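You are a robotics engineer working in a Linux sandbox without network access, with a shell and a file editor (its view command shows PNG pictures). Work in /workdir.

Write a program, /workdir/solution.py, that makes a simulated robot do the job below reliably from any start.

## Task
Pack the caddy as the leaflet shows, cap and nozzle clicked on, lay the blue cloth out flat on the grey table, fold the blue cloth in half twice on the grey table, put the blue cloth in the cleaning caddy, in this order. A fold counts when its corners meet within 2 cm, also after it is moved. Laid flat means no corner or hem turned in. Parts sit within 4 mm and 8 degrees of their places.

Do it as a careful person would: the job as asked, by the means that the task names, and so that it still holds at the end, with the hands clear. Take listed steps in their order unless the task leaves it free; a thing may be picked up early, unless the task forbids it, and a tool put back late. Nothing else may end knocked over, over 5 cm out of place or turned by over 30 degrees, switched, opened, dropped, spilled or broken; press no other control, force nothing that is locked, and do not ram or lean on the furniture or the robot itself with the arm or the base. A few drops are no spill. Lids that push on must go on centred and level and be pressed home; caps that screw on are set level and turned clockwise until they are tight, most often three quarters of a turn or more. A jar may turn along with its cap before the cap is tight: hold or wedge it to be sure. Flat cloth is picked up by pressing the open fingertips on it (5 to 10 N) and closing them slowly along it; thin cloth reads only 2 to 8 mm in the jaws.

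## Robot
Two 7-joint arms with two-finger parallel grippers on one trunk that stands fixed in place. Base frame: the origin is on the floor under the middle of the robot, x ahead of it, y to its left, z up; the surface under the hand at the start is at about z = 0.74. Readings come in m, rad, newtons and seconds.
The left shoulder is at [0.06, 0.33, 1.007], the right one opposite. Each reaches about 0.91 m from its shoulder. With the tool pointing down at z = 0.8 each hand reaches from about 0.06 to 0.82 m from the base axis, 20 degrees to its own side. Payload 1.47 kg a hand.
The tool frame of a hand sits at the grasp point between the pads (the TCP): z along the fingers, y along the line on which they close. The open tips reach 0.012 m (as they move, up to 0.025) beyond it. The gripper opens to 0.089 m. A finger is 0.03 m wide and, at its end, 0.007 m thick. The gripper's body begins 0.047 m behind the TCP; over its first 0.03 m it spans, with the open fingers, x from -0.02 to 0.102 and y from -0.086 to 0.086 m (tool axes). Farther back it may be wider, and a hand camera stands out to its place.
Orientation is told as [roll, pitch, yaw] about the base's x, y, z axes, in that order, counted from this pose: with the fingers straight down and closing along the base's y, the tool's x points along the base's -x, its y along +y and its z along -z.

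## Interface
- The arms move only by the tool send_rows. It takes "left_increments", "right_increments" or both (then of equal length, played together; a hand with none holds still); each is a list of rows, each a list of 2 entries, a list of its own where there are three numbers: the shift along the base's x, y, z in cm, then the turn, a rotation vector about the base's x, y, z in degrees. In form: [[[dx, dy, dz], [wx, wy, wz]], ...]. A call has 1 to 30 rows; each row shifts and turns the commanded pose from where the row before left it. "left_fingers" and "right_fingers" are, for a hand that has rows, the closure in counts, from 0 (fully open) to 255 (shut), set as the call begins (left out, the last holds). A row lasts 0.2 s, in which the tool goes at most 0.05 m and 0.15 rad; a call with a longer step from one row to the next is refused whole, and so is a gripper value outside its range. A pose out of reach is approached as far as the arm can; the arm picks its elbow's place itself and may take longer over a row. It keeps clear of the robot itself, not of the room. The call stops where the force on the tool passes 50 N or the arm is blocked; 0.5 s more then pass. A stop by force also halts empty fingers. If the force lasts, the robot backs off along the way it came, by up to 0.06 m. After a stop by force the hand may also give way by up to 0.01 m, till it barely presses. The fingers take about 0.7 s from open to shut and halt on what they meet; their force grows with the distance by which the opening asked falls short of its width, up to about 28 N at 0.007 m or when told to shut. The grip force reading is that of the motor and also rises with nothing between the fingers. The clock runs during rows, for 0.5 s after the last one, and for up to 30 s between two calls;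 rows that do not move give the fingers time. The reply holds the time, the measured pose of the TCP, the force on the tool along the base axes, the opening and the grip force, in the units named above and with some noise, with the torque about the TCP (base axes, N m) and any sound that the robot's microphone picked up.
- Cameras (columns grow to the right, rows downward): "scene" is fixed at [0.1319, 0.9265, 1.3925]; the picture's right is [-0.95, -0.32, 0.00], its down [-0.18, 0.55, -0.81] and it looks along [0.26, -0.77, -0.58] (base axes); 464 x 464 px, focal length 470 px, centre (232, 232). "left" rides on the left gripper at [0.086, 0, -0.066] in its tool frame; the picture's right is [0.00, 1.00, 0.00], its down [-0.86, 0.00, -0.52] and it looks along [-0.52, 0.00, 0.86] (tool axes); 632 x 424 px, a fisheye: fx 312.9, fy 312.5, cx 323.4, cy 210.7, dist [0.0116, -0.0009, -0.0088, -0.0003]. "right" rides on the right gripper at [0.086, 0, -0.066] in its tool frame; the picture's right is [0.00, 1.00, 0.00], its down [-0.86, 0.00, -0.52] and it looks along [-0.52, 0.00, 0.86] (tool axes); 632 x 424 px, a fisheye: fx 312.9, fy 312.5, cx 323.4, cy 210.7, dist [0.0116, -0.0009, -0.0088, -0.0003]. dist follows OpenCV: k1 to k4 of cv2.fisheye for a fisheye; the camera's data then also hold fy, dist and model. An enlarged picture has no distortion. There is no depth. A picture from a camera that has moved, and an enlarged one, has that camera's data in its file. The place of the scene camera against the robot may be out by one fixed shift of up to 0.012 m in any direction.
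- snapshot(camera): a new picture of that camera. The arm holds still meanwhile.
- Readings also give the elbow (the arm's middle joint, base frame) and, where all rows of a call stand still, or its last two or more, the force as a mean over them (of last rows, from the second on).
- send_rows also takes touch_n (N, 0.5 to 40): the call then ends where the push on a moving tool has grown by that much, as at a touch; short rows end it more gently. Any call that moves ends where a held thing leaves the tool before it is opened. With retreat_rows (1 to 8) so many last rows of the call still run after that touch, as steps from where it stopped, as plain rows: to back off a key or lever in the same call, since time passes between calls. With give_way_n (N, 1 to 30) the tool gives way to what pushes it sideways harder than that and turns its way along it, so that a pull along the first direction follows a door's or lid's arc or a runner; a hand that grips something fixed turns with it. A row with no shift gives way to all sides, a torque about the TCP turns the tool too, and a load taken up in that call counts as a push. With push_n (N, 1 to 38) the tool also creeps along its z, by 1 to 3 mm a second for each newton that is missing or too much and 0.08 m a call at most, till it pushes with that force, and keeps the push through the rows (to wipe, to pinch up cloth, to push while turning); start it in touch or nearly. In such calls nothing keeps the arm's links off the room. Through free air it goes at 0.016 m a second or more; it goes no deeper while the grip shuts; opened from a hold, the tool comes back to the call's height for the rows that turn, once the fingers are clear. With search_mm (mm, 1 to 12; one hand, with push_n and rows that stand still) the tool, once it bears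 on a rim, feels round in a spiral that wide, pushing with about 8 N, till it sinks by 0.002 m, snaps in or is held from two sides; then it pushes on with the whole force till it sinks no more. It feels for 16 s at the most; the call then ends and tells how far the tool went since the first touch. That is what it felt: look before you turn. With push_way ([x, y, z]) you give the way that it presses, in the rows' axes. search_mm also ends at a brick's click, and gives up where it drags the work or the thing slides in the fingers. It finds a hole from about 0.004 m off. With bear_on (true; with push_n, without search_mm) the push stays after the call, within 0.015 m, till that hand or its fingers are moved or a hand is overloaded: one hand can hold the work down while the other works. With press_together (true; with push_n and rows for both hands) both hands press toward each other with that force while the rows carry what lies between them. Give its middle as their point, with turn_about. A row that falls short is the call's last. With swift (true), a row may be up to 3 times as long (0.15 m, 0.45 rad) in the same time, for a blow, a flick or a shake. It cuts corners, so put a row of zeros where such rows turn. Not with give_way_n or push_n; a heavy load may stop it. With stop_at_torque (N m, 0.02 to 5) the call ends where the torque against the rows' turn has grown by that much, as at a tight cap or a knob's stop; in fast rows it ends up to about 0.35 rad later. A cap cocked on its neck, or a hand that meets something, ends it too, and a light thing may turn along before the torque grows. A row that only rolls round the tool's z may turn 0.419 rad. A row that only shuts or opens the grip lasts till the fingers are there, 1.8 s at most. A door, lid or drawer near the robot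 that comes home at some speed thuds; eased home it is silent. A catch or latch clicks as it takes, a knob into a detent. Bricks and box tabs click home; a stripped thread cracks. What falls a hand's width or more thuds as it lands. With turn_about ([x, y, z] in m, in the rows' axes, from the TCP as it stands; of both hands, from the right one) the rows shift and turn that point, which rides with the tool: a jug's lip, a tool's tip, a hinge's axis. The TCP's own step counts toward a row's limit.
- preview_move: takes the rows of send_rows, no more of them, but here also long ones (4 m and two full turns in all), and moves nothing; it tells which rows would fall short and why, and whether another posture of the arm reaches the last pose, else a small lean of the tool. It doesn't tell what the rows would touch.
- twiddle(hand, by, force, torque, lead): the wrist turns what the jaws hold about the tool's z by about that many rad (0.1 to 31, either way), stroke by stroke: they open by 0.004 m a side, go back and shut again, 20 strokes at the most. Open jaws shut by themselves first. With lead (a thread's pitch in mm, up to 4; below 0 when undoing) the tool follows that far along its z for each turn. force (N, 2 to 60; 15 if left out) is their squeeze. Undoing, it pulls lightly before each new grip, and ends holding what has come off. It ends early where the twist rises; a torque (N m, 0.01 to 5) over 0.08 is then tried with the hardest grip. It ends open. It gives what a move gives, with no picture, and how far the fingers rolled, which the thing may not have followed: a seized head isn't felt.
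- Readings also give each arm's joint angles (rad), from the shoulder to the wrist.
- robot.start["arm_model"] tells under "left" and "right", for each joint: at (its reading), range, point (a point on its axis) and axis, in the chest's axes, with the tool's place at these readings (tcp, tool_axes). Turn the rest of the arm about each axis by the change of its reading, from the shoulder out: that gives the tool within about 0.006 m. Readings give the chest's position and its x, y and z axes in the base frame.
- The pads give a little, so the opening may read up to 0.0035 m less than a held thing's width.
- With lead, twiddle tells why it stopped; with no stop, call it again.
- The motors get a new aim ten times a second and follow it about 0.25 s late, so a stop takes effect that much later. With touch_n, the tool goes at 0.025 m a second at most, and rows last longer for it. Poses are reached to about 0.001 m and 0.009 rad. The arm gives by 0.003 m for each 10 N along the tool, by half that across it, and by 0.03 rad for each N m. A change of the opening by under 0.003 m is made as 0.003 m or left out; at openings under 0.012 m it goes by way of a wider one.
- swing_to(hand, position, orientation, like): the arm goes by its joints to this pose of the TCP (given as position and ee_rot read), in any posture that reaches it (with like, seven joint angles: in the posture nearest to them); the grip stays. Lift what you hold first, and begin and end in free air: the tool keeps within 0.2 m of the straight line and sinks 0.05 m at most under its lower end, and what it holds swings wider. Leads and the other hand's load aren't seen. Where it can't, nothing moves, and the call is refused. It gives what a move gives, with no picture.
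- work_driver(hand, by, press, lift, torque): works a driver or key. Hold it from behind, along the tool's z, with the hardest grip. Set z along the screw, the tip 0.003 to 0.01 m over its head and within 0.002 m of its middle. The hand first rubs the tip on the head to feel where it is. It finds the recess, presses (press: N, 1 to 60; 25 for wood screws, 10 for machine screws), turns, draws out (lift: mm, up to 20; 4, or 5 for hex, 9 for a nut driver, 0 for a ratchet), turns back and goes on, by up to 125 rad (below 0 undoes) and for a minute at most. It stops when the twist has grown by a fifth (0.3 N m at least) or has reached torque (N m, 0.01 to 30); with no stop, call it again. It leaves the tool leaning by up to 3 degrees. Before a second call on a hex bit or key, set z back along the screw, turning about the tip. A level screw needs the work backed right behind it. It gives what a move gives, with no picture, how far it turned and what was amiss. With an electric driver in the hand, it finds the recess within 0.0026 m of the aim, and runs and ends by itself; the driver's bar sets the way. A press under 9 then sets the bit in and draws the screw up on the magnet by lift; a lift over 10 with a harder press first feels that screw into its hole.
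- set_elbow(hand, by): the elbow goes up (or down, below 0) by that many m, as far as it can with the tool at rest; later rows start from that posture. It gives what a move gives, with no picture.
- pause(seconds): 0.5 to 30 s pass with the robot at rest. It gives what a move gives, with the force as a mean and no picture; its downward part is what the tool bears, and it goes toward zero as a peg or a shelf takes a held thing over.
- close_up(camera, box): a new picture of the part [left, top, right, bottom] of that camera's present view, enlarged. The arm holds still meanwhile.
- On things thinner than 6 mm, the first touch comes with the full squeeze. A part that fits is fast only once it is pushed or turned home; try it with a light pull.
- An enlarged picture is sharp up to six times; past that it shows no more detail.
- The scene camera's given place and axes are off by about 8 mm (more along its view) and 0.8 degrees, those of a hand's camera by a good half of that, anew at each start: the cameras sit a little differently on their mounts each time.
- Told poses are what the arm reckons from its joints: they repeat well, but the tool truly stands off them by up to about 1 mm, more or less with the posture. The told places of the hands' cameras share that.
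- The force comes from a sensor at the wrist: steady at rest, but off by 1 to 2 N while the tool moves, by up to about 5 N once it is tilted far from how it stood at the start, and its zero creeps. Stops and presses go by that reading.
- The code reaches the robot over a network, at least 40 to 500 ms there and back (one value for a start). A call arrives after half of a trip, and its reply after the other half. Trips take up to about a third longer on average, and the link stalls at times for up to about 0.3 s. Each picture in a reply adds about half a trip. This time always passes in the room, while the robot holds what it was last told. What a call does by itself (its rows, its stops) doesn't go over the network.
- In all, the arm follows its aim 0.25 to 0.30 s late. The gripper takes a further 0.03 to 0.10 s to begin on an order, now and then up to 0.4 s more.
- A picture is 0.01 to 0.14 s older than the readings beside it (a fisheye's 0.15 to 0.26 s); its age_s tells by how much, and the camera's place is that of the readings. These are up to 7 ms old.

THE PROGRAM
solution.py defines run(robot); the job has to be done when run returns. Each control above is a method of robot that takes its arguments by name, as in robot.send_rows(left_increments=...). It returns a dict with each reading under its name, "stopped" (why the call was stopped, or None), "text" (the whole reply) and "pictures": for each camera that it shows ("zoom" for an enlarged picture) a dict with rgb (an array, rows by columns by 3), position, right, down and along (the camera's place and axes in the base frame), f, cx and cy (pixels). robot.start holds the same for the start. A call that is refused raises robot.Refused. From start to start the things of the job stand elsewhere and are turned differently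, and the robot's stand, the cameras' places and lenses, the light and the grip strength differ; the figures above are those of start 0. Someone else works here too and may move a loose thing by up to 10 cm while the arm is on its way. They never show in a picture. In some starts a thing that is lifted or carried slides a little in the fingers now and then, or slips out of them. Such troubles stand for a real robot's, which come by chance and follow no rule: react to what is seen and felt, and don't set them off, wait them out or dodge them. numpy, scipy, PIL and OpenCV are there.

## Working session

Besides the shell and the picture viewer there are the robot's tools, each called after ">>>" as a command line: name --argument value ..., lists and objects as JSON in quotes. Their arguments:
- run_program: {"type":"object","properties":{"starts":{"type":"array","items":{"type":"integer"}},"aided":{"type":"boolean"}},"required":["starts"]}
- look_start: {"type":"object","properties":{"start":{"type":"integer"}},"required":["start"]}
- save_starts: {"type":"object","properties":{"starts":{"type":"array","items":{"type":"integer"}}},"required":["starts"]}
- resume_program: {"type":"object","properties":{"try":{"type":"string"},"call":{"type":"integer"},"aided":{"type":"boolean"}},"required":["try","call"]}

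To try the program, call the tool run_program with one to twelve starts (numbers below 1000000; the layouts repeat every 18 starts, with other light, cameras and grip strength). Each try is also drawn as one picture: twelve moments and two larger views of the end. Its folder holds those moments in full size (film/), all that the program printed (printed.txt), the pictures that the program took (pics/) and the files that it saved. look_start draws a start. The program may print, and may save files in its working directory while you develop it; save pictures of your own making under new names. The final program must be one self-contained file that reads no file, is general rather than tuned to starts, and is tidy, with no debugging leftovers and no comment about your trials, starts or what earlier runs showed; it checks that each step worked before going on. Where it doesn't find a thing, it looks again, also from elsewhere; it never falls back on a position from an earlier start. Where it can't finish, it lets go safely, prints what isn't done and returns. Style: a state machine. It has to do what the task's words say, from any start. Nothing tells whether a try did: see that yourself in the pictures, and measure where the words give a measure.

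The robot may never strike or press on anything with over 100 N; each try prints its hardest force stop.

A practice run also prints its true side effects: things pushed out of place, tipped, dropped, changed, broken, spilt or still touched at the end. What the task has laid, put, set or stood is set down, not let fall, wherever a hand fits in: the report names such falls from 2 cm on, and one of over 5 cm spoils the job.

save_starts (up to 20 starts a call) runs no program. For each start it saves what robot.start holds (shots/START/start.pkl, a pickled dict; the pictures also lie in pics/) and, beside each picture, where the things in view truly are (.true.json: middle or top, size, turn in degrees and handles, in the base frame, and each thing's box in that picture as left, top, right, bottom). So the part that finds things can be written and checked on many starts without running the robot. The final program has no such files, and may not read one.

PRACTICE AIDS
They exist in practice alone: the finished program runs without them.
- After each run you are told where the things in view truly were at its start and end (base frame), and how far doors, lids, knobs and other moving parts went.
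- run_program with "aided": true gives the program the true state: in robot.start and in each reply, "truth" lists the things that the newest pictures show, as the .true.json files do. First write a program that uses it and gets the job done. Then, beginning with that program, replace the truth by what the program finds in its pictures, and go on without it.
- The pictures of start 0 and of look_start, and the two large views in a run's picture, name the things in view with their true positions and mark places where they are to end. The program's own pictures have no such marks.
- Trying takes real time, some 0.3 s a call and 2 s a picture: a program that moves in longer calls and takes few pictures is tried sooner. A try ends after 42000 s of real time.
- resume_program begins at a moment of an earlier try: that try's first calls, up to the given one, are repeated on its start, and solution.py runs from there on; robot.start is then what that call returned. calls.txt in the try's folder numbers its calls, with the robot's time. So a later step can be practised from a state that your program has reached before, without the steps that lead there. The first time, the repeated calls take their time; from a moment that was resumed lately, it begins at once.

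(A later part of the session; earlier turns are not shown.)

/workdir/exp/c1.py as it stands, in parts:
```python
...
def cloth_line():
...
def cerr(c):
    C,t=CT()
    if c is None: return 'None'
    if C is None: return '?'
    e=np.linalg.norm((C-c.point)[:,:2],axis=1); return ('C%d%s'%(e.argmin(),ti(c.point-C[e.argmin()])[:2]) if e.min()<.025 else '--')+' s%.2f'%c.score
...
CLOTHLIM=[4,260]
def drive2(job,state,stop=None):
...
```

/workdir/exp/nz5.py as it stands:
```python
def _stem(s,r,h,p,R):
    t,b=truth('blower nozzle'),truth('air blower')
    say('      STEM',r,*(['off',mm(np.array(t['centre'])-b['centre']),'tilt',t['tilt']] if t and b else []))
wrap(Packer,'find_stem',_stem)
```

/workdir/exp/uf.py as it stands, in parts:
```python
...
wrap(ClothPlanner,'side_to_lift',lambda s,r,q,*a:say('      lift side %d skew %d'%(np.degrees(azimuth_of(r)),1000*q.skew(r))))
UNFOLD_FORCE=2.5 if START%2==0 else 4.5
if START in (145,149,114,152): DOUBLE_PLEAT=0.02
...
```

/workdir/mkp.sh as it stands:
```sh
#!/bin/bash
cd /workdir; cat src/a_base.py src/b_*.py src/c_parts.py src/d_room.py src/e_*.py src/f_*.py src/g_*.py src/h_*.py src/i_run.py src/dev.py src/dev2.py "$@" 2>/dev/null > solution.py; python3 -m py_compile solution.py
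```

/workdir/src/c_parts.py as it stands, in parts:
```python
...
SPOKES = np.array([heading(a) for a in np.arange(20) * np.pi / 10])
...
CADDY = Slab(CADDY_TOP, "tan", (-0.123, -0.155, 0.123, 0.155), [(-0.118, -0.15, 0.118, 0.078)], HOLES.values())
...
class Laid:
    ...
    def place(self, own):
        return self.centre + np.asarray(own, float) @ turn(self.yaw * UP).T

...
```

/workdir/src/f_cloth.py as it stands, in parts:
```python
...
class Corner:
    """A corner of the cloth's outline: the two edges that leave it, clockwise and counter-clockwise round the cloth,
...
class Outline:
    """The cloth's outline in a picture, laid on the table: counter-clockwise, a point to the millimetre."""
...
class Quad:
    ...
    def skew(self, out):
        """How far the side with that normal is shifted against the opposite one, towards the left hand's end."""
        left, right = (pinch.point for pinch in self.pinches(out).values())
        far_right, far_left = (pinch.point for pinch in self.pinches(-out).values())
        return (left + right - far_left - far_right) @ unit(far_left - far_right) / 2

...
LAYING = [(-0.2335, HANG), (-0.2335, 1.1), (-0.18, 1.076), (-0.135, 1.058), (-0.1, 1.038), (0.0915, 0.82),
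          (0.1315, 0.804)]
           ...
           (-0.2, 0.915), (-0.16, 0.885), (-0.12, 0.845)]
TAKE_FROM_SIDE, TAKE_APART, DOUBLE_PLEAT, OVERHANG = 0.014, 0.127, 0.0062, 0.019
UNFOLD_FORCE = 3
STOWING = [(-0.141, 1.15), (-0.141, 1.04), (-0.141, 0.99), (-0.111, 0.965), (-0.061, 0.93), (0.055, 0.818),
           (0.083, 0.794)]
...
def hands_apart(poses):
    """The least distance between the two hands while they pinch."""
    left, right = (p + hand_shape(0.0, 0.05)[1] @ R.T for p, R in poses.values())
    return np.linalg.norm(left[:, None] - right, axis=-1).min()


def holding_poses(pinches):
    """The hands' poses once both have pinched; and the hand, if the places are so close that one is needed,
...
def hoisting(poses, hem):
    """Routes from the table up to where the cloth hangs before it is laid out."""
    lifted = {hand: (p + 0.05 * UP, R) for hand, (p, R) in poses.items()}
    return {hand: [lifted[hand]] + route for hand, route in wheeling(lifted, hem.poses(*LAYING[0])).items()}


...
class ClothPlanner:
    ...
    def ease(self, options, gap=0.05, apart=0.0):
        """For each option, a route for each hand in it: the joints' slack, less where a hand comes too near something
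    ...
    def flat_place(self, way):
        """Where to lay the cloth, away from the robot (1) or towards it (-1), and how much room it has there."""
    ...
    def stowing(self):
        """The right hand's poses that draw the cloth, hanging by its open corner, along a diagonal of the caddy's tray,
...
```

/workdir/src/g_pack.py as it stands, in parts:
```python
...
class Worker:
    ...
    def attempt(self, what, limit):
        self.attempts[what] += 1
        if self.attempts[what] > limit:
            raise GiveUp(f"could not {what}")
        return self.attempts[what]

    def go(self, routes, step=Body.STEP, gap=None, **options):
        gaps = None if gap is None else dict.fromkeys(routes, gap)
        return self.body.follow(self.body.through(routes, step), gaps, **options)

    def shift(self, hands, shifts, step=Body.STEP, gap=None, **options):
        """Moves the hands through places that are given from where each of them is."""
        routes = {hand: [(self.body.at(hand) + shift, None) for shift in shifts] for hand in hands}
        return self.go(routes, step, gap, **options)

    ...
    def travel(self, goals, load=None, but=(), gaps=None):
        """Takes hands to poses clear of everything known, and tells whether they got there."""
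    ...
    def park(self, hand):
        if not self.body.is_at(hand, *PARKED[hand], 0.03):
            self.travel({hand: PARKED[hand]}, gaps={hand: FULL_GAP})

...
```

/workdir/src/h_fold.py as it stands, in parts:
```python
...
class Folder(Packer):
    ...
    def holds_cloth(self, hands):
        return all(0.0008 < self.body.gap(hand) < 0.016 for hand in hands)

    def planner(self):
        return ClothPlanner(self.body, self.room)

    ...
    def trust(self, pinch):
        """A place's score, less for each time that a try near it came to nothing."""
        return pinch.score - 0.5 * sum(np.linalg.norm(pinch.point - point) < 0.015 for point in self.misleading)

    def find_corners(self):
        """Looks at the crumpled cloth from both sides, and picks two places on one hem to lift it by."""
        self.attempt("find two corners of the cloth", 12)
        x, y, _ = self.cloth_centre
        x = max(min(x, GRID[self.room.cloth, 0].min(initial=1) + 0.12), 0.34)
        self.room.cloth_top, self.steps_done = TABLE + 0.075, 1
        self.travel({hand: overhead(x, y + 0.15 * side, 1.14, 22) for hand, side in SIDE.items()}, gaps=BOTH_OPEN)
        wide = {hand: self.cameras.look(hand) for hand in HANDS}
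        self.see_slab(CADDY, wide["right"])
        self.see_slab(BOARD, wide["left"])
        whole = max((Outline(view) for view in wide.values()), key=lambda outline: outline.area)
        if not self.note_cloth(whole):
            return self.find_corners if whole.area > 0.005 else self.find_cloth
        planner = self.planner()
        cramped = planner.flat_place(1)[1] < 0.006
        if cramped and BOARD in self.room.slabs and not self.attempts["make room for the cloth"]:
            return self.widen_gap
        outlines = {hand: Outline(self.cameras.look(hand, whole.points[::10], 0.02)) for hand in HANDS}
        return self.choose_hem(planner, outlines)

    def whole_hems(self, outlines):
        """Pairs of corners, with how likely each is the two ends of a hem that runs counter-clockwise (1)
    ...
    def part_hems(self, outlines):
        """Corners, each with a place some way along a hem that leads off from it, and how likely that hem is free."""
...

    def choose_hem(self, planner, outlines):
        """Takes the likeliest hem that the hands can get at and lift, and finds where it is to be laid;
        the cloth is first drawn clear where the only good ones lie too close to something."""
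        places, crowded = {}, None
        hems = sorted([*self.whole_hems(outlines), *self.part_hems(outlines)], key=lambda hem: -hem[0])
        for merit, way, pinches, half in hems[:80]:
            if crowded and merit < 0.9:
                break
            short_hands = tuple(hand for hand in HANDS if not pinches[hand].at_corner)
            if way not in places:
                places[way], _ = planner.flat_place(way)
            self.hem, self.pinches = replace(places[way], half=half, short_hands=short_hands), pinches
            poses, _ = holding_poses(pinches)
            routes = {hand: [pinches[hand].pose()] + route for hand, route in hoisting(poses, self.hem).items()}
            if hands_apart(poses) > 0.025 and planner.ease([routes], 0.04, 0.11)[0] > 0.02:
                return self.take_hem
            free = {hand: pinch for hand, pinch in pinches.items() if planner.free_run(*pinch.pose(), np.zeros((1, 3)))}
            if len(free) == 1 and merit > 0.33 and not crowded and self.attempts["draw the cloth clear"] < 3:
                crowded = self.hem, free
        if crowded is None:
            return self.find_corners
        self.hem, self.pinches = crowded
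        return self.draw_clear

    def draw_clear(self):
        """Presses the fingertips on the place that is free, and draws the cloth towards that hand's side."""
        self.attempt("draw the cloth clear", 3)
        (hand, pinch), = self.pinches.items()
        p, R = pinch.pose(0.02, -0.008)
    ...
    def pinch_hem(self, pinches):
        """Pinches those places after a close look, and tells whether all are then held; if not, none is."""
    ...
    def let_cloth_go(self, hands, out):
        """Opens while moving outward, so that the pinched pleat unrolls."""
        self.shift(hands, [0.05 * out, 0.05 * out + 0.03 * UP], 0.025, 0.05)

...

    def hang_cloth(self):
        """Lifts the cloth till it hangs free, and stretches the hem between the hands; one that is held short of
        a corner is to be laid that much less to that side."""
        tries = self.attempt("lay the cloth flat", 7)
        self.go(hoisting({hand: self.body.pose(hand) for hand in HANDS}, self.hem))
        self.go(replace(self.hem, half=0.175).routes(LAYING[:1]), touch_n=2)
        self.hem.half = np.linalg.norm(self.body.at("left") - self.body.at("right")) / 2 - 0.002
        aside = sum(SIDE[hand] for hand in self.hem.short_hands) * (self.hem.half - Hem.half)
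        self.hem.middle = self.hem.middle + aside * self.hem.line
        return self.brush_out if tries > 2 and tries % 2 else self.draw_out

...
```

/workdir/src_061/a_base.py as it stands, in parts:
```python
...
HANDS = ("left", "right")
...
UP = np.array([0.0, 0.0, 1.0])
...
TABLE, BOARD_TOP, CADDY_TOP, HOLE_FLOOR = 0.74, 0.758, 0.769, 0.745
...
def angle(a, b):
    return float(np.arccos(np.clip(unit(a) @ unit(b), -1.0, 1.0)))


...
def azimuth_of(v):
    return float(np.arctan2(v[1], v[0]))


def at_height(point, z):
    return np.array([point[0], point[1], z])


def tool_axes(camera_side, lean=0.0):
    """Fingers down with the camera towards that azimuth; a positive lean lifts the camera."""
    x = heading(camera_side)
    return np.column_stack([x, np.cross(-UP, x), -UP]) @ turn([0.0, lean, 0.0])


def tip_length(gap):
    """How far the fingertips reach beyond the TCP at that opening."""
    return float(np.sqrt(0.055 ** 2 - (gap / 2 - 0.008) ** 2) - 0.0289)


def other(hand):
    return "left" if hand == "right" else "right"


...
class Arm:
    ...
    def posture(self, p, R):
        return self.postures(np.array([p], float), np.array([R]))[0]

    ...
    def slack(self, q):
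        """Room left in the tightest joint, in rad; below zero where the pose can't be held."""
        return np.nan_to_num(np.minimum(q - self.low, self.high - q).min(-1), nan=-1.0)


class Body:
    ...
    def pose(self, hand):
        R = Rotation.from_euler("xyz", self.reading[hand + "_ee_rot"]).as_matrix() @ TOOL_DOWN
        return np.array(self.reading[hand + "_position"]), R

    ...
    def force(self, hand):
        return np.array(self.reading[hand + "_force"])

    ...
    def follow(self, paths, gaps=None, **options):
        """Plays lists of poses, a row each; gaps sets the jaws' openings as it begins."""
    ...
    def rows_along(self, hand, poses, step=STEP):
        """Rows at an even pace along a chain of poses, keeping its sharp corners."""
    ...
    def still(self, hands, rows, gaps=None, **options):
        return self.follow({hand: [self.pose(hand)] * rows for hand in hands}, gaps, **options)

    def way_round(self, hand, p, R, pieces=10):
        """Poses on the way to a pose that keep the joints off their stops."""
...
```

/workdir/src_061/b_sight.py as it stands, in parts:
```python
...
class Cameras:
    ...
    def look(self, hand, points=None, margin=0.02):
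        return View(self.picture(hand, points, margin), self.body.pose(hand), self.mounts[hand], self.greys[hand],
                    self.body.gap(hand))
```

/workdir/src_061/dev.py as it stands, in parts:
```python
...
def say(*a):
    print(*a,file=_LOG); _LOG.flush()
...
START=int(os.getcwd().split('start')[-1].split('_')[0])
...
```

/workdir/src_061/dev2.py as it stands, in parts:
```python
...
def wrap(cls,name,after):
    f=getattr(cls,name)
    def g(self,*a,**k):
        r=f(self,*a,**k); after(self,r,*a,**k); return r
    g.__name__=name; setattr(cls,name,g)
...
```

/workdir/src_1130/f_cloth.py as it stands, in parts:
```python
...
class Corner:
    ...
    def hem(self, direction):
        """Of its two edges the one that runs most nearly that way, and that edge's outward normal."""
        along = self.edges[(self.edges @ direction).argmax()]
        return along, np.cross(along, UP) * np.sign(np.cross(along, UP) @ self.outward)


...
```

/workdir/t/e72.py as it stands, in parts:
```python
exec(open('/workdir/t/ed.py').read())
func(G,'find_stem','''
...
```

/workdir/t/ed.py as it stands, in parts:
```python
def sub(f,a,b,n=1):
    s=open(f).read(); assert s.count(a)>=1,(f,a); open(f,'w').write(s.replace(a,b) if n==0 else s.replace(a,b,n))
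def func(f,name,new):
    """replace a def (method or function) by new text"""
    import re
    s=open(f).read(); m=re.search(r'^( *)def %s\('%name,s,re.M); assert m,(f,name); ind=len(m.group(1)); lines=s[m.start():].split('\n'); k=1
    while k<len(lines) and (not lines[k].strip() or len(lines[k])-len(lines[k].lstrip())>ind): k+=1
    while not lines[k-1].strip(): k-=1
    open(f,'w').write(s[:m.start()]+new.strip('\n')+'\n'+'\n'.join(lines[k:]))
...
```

```bash
cd /workdir && cat > /tmp/e4.py <<'EOF'
exec(open('/workdir/t/ed.py').read())
func(H,'choose_hem','''
    def choose_hem(self, planner, outlines):
        """Takes the likeliest hem that the hands can get at and lift, and finds where it is to be laid. The cloth is
        first drawn clear where the good ones lie too close to something, or moved by one hand where there is none."""
        places, crowded, single = {}, None, None
        hems = sorted([*self.whole_hems(outlines), *self.part_hems(outlines)], key=lambda hem: -hem[0])
        for merit, way, pinches, half in hems[:80]:
            if crowded and merit < 0.9:
                break
            short_hands = tuple(hand for hand in HANDS if not pinches[hand].at_corner)
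            if way not in places:
                places[way], _ = planner.flat_place(way)
            self.hem, self.pinches = replace(places[way], half=half, short_hands=short_hands), pinches
            poses, _ = holding_poses(pinches)
            routes = {hand: [pinches[hand].pose()] + route for hand, route in hoisting(poses, self.hem).items()}
            if hands_apart(poses) > 0.025 and planner.ease([routes], 0.04, 0.11)[0] > 0.02:
                return self.take_hem
            free = [hand for hand in HANDS if planner.ease([{hand: routes[hand][:1]}], 0.04)[0] > 0.02]
            if free:
                hand = max(free, key=lambda hand: self.trust(pinches[hand]))
                single = single or (self.hem, {hand: pinches[hand]})
                if len(free) == 1 and merit > 0.33 and self.attempts["draw the cloth clear"] < 3:
                    crowded = crowded or (self.hem, {hand: pinches[hand]})
        if single is None:
            return self.find_corners
        self.hem, self.pinches = crowded or single
        return self.draw_clear if crowded else self.take_one_place
''')
sub(H,'''    def hang_cloth(self):''','''    def take_one_place(self):
        self.park(other(*self.pinches))
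        return self.trail_cloth if self.pinch_hem(self.pinches) else self.find_corners

    def trail_cloth(self):
        """Draws a cloth that only one hand holds across the middle of the free table, to be taken up anew."""
        self.attempt("move the cloth to the middle of the table", 4)
        for hand in [hand for hand in HANDS if self.holds_cloth([hand])][:1]:
            route = [replace(self.hem, half=half).poses(0, z)[hand] for half, z in TRAILING]
            self.shift([hand], [0.04 * UP])
            self.park(other(hand))
            self.body.follow({hand: self.body.rows_along(hand, self.body.way_round(hand, *route[0]), 0.035)})
            self.go({hand: route}, 0.03)
            self.let_cloth_go([hand], self.hem.out)
            self.cloth_centre, self.misleading = self.hem.middle, []
        return self.find_corners

    def hang_cloth(self):''')
sub(H,'''        self.go(replace(self.hem, half=0.175).routes(LAYING[:1]), touch_n=2)
''','''        if self.holds_cloth(HANDS) and self.hem.short_hands != HANDS:
            self.go(replace(self.hem, half=0.175).routes(LAYING[:1]), touch_n=2)
        if not self.holds_cloth(HANDS):
            return self.trail_cloth
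''')
sub(H,'UNFOLD_FORCE','3')
sub(F,'UNFOLD_FORCE = 3\n','')
sub(F,'TAKE_FROM_SIDE, TAKE_APART,','TRAILING = [(-0.1, 1.15), (-0.1, 1.1), (-0.05, 1.03), (0.12, 0.84), (0.16, 0.804)]\nTAKE_FROM_SIDE, TAKE_APART,')
EOF
python3 /tmp/e4.py; cat exp/uf.py exp/full.py src/dev.py src/dev2.py src/i_run.py; sed -n 186,280p src/a_base.py
```

```text
CLOTHLIM[:]=[7,520]
wrap(ClothPlanner,'side_to_lift',lambda s,r,q,*a:say('      lift side %d skew %d'%(np.degrees(azimuth_of(r)),1000*q.skew(r))))
UNFOLD_FORCE=2.5 if START%2==0 else 4.5
if START in (145,149,114,152): DOUBLE_PLEAT=0.02
class Forced(Folder):
    def check_second_fold(self):
        global DOUBLE_PLEAT
        nxt=super().check_second_fold(); DOUBLE_PLEAT=0.0062
        if nxt==self.push_to_edge and not self.attempts['unfold the cloth']: return self.unfold
        return nxt
def experiment(robot):
    j=Forced(robot); drive2(j,j.look_round)
CLOTHLIM[:]=[5,340]
def experiment(robot):
    j=Folder(robot); drive2(j,j.look_round)

# ---- dev helpers
import time, pickle, traceback
np.set_printoptions(precision=4,suppress=True,linewidth=220)
_LOG=open('log.txt','w'); _T0=time.time(); _N=[0]; _CALLS=[]; _LAST=[None]
def say(*a):
    print(*a,file=_LOG); _LOG.flush()
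_call=Body.call
def _logged(self,name,**k):
    r=_call(self,name,**k); _N[0]+=1; _LAST[0]=r
    _CALLS.append((_N[0],name,k,{a:b for a,b in r.items() if a not in('pictures',)},None))
    if r.get('stopped'): say('   #%d %s STOP %s'%(_N[0],name,r['stopped'][:110]))
    extra=[l for l in r['text'].split('\n') if not l.startswith(('left_','right_','chest','time_s','left joints','right joints','taken')) and 'of its own' not in l and 'stops so far' not in l and l[:40]!=(r.get('stopped') or '')[:40] and l.strip()]
    if extra: say('   #%d %s TEXT %s'%(_N[0],name,' | '.join(extra)[:300]))
    return r
Body.call=_logged
def show(b,tag,hands=HANDS):
    r=b.reading
    say('#%d t=%.1f real=%.0f %s'%(_N[0],r['time_s'],time.time()-_T0,tag),*['| %s %s F%s gap %.4f gf %.0f'%(h[0],r[h+'_position'],r[h+'_force'],r[h+'_finger_gap'],r[h+'_grip_force']) for h in hands])
def truth(name,r=None):
    for t in (r or _LAST[0]).get('truth',[]):
        if t['name']==name and 'centre' in t: return t
def zoom(b,cam,point,half):
    v=View(b.robot.start['pictures'][cam]); u=v.pixels(point)
    if cam!='scene':
        p0,R0=np.array(b.robot.start[cam+'_position']),Rotation.from_euler('xyz',b.robot.start[cam+'_ee_rot']).as_matrix()@TOOL_DOWN
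        p,R=b.pose(cam); u=v.pixels(p0+R0@R.T@(np.asarray(point)-p))
    H,W=v.rgb.shape[:2]; u=np.clip(u,half,[W-half,H-half])
    return b.call('close_up',camera=cam,box=[int(u[0]-half),int(u[1]-half),int(u[0]+half),int(u[1]+half)])
def dump(): pickle.dump(_CALLS,open('calls.pkl','wb'))
import os
START=int(os.getcwd().split('start')[-1].split('_')[0])
def layout(robot):
    c=truth('blue cloth',robot.start)['centre']
    C=[[0.446,-0.007],[0.441,0.025],[0.444,-0.023],[0.359,-0.024],[0.41,0.029],[0.45,0.09],[0.413,-0.066],[0.484,-0.026],[0.444,-0.012],[0.418,0.067],[0.441,0.042],[0.369,-0.01],[0.493,-0.031],[0.392,-0.056],[0.391,0.142],[0.462,0.008],[0.454,-0.088],[0.444,-0.077]]
    return int(np.argmin(np.linalg.norm(np.array(C)-c[:2],axis=1)))
def run(robot):
    try: experiment(robot)
    except Exception: say(traceback.format_exc()); print(traceback.format_exc()[-300:])
    dump()

# ---- dev wrappers
TN={SPRAY:'screen spray',BLOWER:'air blower',CAP:'spray cap',NOZZLE:'blower nozzle',BRUSH:'keyboard brush'}
def mm(v): return np.round(1000*np.asarray(v),1)
def err(p):
    t=truth(TN[p.part]) if p is not None else None
    if p is None: return 'None'
    return '%s s%.2f %s t%.1f'%(p.part.name,p.score,p.centre,np.degrees(p.tilt))+(' ERR%s T%d'%(mm(p.centre-t['centre']),t['tilt']) if t else '')
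_VIEWS=[]
def wrap(cls,name,after):
    f=getattr(cls,name)
    def g(self,*a,**k):
        r=f(self,*a,**k); after(self,r,*a,**k); return r
    g.__name__=name; setattr(cls,name,g)
def hold(h): return 'az%d ln%d c%.2f o%d'%(np.degrees(azimuth_of(np.cross(UP,h.R[:,1])))%360,np.degrees(np.arctan2(h.R[2,0],-h.R[2,2])),h.cost,1000*h.opening)
def trip(t): return 'NO PLAN' if t is None else '%s g%d/%d %.2f: %s > %s'%(t.hand,np.degrees(t.grip.slant),1000*t.grip.height,t.cost,hold(t.pick),hold(t.place))+(' FINAL' if t.final else ' @%.2f,%.2f'%tuple(t.target.centre[:2]))
wrap(Packer,'plan',lambda s,r:say('      plan',trip(r)))
wrap(Packer,'see_part',lambda s,r,*a:say('      see',err(r)))
_sh=Packer.see_held
def _see_held(s,v):
    n=s.in_hand(); r=_sh(s,v); say('      held nominal',err(n),'| fit',err(r),'d_tool',mm((r.centre-n.centre)@v.tool[1]),'dang %.1f'%np.degrees(angle(r.axis,n.axis))); return r
Packer.see_held=_see_held
wrap(Packer,'press',lambda s,r,h,f,*a,**k:say('      press',f,k,'z %.4f'%s.body.at(h)[2],'F',s.body.force(h),'gap %.1f'%(1000*s.body.gap(h)),s.clicked,(truth(TN[s.part]) or {}).get('centre')))
wrap(Worker,'change_posture',lambda s,r,h,*a:say('      change_posture',h,s.body.at(h),s.body.joints(h)))
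def _seat(s,r,v):
    t=truth('cleaning caddy'); l=s.room.slabs[CADDY]; line='      seat %s caddy s%.2f'%(r,l.score)
    if t and s.part in HOLES: line+=' hole ERR%s'%mm(l.place([*HOLES[s.part][:2],0])-Laid(CADDY,at_height(t['centre'],.769),np.radians(t['yaw'])).place([*HOLES[s.part][:2],0]))
    if s.part in BASES: line+=' base '+err(s.room.parts[BASES[s.part][0]])
    say(line)
wrap(Packer,'see_seat',_seat)
wrap(Packer,'feel_down',lambda s,r,h,*a:say('      down %.1f'%(1000*r),'F',s.body.force(h)))
wrap(Packer,'is_seated',lambda s,r,p:say('      seated',r,err(p),'off',mm(p.centre-seat_of(p.part,s.room).centre)) if np.linalg.norm(p.centre-seat_of(p.part,s.room).centre)<.05 else None)
wrap(Worker,'see_slab',lambda s,r,slab,v,*a:say('      slab',slab.colour,r,*([s.room.slabs[slab].centre,round(np.degrees(s.room.slabs[slab].yaw)),'%.2f'%s.room.slabs[slab].score] if r else [])))
wrap(Worker,'see_parts',lambda s,r,v:say('      parts',' | '.join(err(p) for k,p in s.room.parts.items() if k not in s.room.packed)))
wrap(Cameras,'calibrate',lambda s,r,h:say('      calib',h,mm(s.mounts[h][:3]),np.degrees(s.mounts[h][3:]).round(2),s.greys[h]))
def _travel(s,r,goals,*a,**k):
    for h,(p,R) in goals.items():
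        if not r: say('      NOT ARRIVED',h,mm(s.body.at(h)-p),'q',s.body.joints(h),'want',s.body.arms[h].posture(p,R))
wrap(Worker,'travel',_travel)
def _look(s,v,h,*a,**k): _VIEWS.append((_N[0],h,v.tool,v.gap,s.mounts[h],s.greys[h],_LAST[0].get('truth')))
wrap(Cameras,'look',_look)
LIMIT=[480,70,4]
def drive(job,state):
    try:
        while state:
            h=job.trip.hand if getattr(job,'trip',None) else 'left'; b=job.body
            say('#%d t=%.1f real=%.0f %s %s | %s %s gap %.1f'%(_N[0],b.reading['time_s'],time.time()-_T0,state.__name__.upper(),getattr(job.part,'name',''),h[0],b.at(h),1000*b.gap(h)))
            if b.reading['time_s']>LIMIT[0] or sum(job.attempts.values())>LIMIT[1] or any(v>LIMIT[2] for k,v in job.attempts.items() if k.startswith('find')): raise GiveUp('dev limit %s'%dict(job.attempts))
            state=state()
    except GiveUp as e: say('GIVEUP',e); print('GIVEUP',e)
    finally: pickle.dump(_VIEWS,open('views.pkl','wb'))


def run(robot):
    job = Folder(robot)
    state = job.look_round
    try:
        while state is not None:
            state = state()
    except (GiveUp, robot.Refused) as reason:
        job.let_everything_go()
        print(f"Stopped: {reason}. Not done: {'; '.join(STEPS[job.steps_done:])}.")
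        return np.array(self.reading[hand + "_force"])

    def has_bumped(self, hand):
        """Whether the last move ended against something in the room."""
        stopped = self.reading["stopped"] or ""
        return np.linalg.norm(self.force(hand)) > 12 or "force" in stopped or "outside" in stopped

    def follow(self, paths, gaps=None, **options):
        """Plays lists of poses, a row each; gaps sets the jaws' openings as it begins."""
        count = max(len(path) for path in paths.values())
        rows = {}
        for hand, path in paths.items():
            poses = [self.pose(hand)] + list(path) + [path[-1]] * (count - len(path))
            rows[hand] = [[(100 * (b[0] - a[0])).tolist(), np.degrees(rotvec(b[1] @ a[1].T)).tolist()]
                          for a, b in zip(poses, poses[1:])]
        for first in range(0, count, 30):
            arguments = {hand + "_increments": rows[hand][first:first + 30] for hand in rows}
            for hand, gap in (gaps or {}).items():
                arguments[hand + "_fingers"] = int(np.clip(round(255 * (1 - gap / FULL_GAP)), 0, 255))
            reply = self.call("send_rows", **arguments, **options)
            if reply["stopped"]:
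                break
        return reply

    def line(self, start, end, count):
        swing = rotvec(end[1] @ start[1].T)
        return [(start[0] + s * (end[0] - start[0]), turn(s * swing) @ start[1])
                for s in np.arange(1, count + 1) / count]

    def rows_needed(self, start, end, step):
        return max(1, int(np.ceil(max(np.linalg.norm(end[0] - start[0]) / step,
                                      np.linalg.norm(rotvec(end[1] @ start[1].T)) / self.TURN))))

    def through(self, routes, step=STEP):
        """Rows along straight legs through the given poses, the hands keeping pace leg by leg."""
        paths = {hand: [] for hand in routes}
        last = {hand: self.pose(hand) for hand in routes}
        for leg in range(max(len(route) for route in routes.values())):
            ends = {hand: route[min(leg, len(route) - 1)] for hand, route in routes.items()}
            ends = {hand: (np.asarray(p, float), last[hand][1] if R is None else R) for hand, (p, R) in ends.items()}
            count = max(self.rows_needed(last[hand], ends[hand], step) for hand in routes)
            for hand in routes:
                paths[hand] += self.line(last[hand], ends[hand], count)
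            last = ends
        return paths

    def rows_along(self, hand, poses, step=STEP):
        """Rows at an even pace along a chain of poses, keeping its sharp corners."""
        poses = [self.pose(hand)] + poses
        path, kept = [], poses[0]
        for pose, after in zip(poses[1:], poses[2:] + [None]):
            straight = after is not None and angle(pose[0] - kept[0], after[0] - pose[0]) < 0.5
            passed_by = straight and self.rows_needed(kept, after, step) == 1
            if not passed_by and not np.allclose(pose[0], kept[0], atol=1e-6):
                path, kept = path + self.line(kept, pose, self.rows_needed(kept, pose, step)), pose
        return path

    def move(self, hand, p, R=None, gap=None, step=STEP, **options):
        return self.follow(self.through({hand: [(p, R)]}, step), None if gap is None else {hand: gap}, **options)

    def still(self, hands, rows, gaps=None, **options):
        return self.follow({hand: [self.pose(hand)] * rows for hand in hands}, gaps, **options)

    def way_round(self, hand, p, R, pieces=10):
        """Poses on the way to a pose that keep the joints off their stops."""
        arm, now = self.arms[hand], self.joints(hand)
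        goal = arm.posture(p, R)
        if np.isnan(goal[0]):
            return self.line(self.pose(hand), (p, R), pieces)
        shares = np.arange(pieces + 1)[:, None] / pieces
        places, turns, _, _ = arm.forward(now + shares * (goal - now))
        places[:, 2] = self.at(hand)[2] + shares[:, 0] * (p[2] - self.at(hand)[2])
        return list(zip(places[1:-1], turns[1:-1])) + [(p, R)]

    def keeps_posture(self, hand, path):
        """Whether those rows leave the elbow up and the joints off their stops."""
        arm = self.arms[hand]
        passed, usual = arm.track(self.joints(hand), path), arm.posture(*path[-1])
        return np.isnan(usual[0]) or (np.abs(passed[4:, [0, 6]]).max(initial=0) < arm.high[0] - 0.02
                                      and arm.slack(passed[-1]) > min(0.15, arm.slack(usual) - 0.08)
                                      and arm.elbow(passed[-1])[2] > arm.elbow(usual)[2] - 0.1)

    def swing(self, hand, p, R):
        """Goes by the joints into the usual posture for a pose, and tells whether the robot would."""
        like, orientation = self.arms[hand].posture(p, R), Rotation.from_matrix(R @ TOOL_DOWN).as_euler("xyz")
        arguments = {"position": np.asarray(p).tolist(), "orientation": orientation.tolist(), "like": like.tolist()}
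        try:
            return not np.isnan(like[0]) and not self.call("swing_to", hand=hand, **arguments)["stopped"]
        except self.robot.Refused:
            return False

    def is_at(self, hand, p, R, within=0.003):
        now, turned = self.pose(hand)
        return np.linalg.norm(now - p) < within and np.linalg.norm(rotvec(R @ turned.T)) < 12 * within
```

```bash
cd /workdir && cat > exp/pat.py <<'EOF'
CLOTHLIM[:]=[7,420]
wrap(ClothPlanner,'side_to_lift',lambda s,r,q,*a:say('      lift side %d skew %d'%(np.degrees(azimuth_of(r)),1000*q.skew(r))))
class Pat(Folder):
    def check_stowed(self):
        nxt=super().check_stowed()
        route,way=self.planner().stowing(); R=route[-1][1]
        caddy=self.room.slabs[CADDY]; tray=caddy.place(CADDY.pockets[0].mean(0))
        o=Outline(self.cameras.look("right", tray + 0.17 * SPOKES, 0.0), HOLE_FLOOR + 0.012)
        c=o.points[(o.points@way).argmax()]
        say('      PAT corner',cerr(Corner(c,0,0)))
        R0=tool_axes(azimuth_of(way)+np.pi/2); arm=self.body.arms['right']
        if arm.slack(arm.posture(at_height(c,.78),R0))>.1 and arm.slack(arm.posture(at_height(c,.85),R0))>.1: R=R0
        def pose(d,z,gap=0):
            low=min((tip_length(gap)*R[:,2]+s*.015*R[:,0])[2] for s in(1,-1))
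            return at_height(c-d*way-tip_length(gap)*R[:,2],z-low),R
        def log(tag):
            self.body.still(['right'],4); say('      PAT',tag,cloth_line()[10:100])
        log('start tilt%d'%np.degrees(angle(R[:,2],-UP)))
        self.travel({'right':pose(.03,.82)},gaps={'right':0})
        def press(d,z=.7545):
            self.go({'right':[pose(d,.785)]},.03); self.go({'right':[pose(d,z)]*3},.008); f=self.body.force('right')[2]; self.go({'right':[pose(d,.80)]},.015); log('press%d z%.4f F%.1f'%(1000*d,z,f))
        def wipe(d,e,z=.7555):
            self.go({'right':[pose(d,.785)]},.03); self.go({'right':[pose(d,z),pose(e,z)]},.008); f=self.body.force('right')[2]; self.go({'right':[pose(e,.80)]},.015); log('wipe%d z%.4f F%.1f'%(1000*d,z,f))
        todo=[lambda:press(.022),lambda:wipe(.06,.008),lambda:press(.055)]
        for k in range(3): todo[(k+START)%3]()
        press(.03,.7505); wipe(.04,.012,.7525)
        return nxt
def experiment(robot):
    j=Pat(robot); drive2(j,j.look_round)
EOF
./mkp.sh exp/c1.py exp/nz5.py exp/pat.py && python3 t/dry.py | tail -3
```

```text
undefined set()
self attrs set()
unused ['run', 'show', 'zoom', 'layout', 'run', 'drive', 'ClothOnly', 'rep'] []
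```

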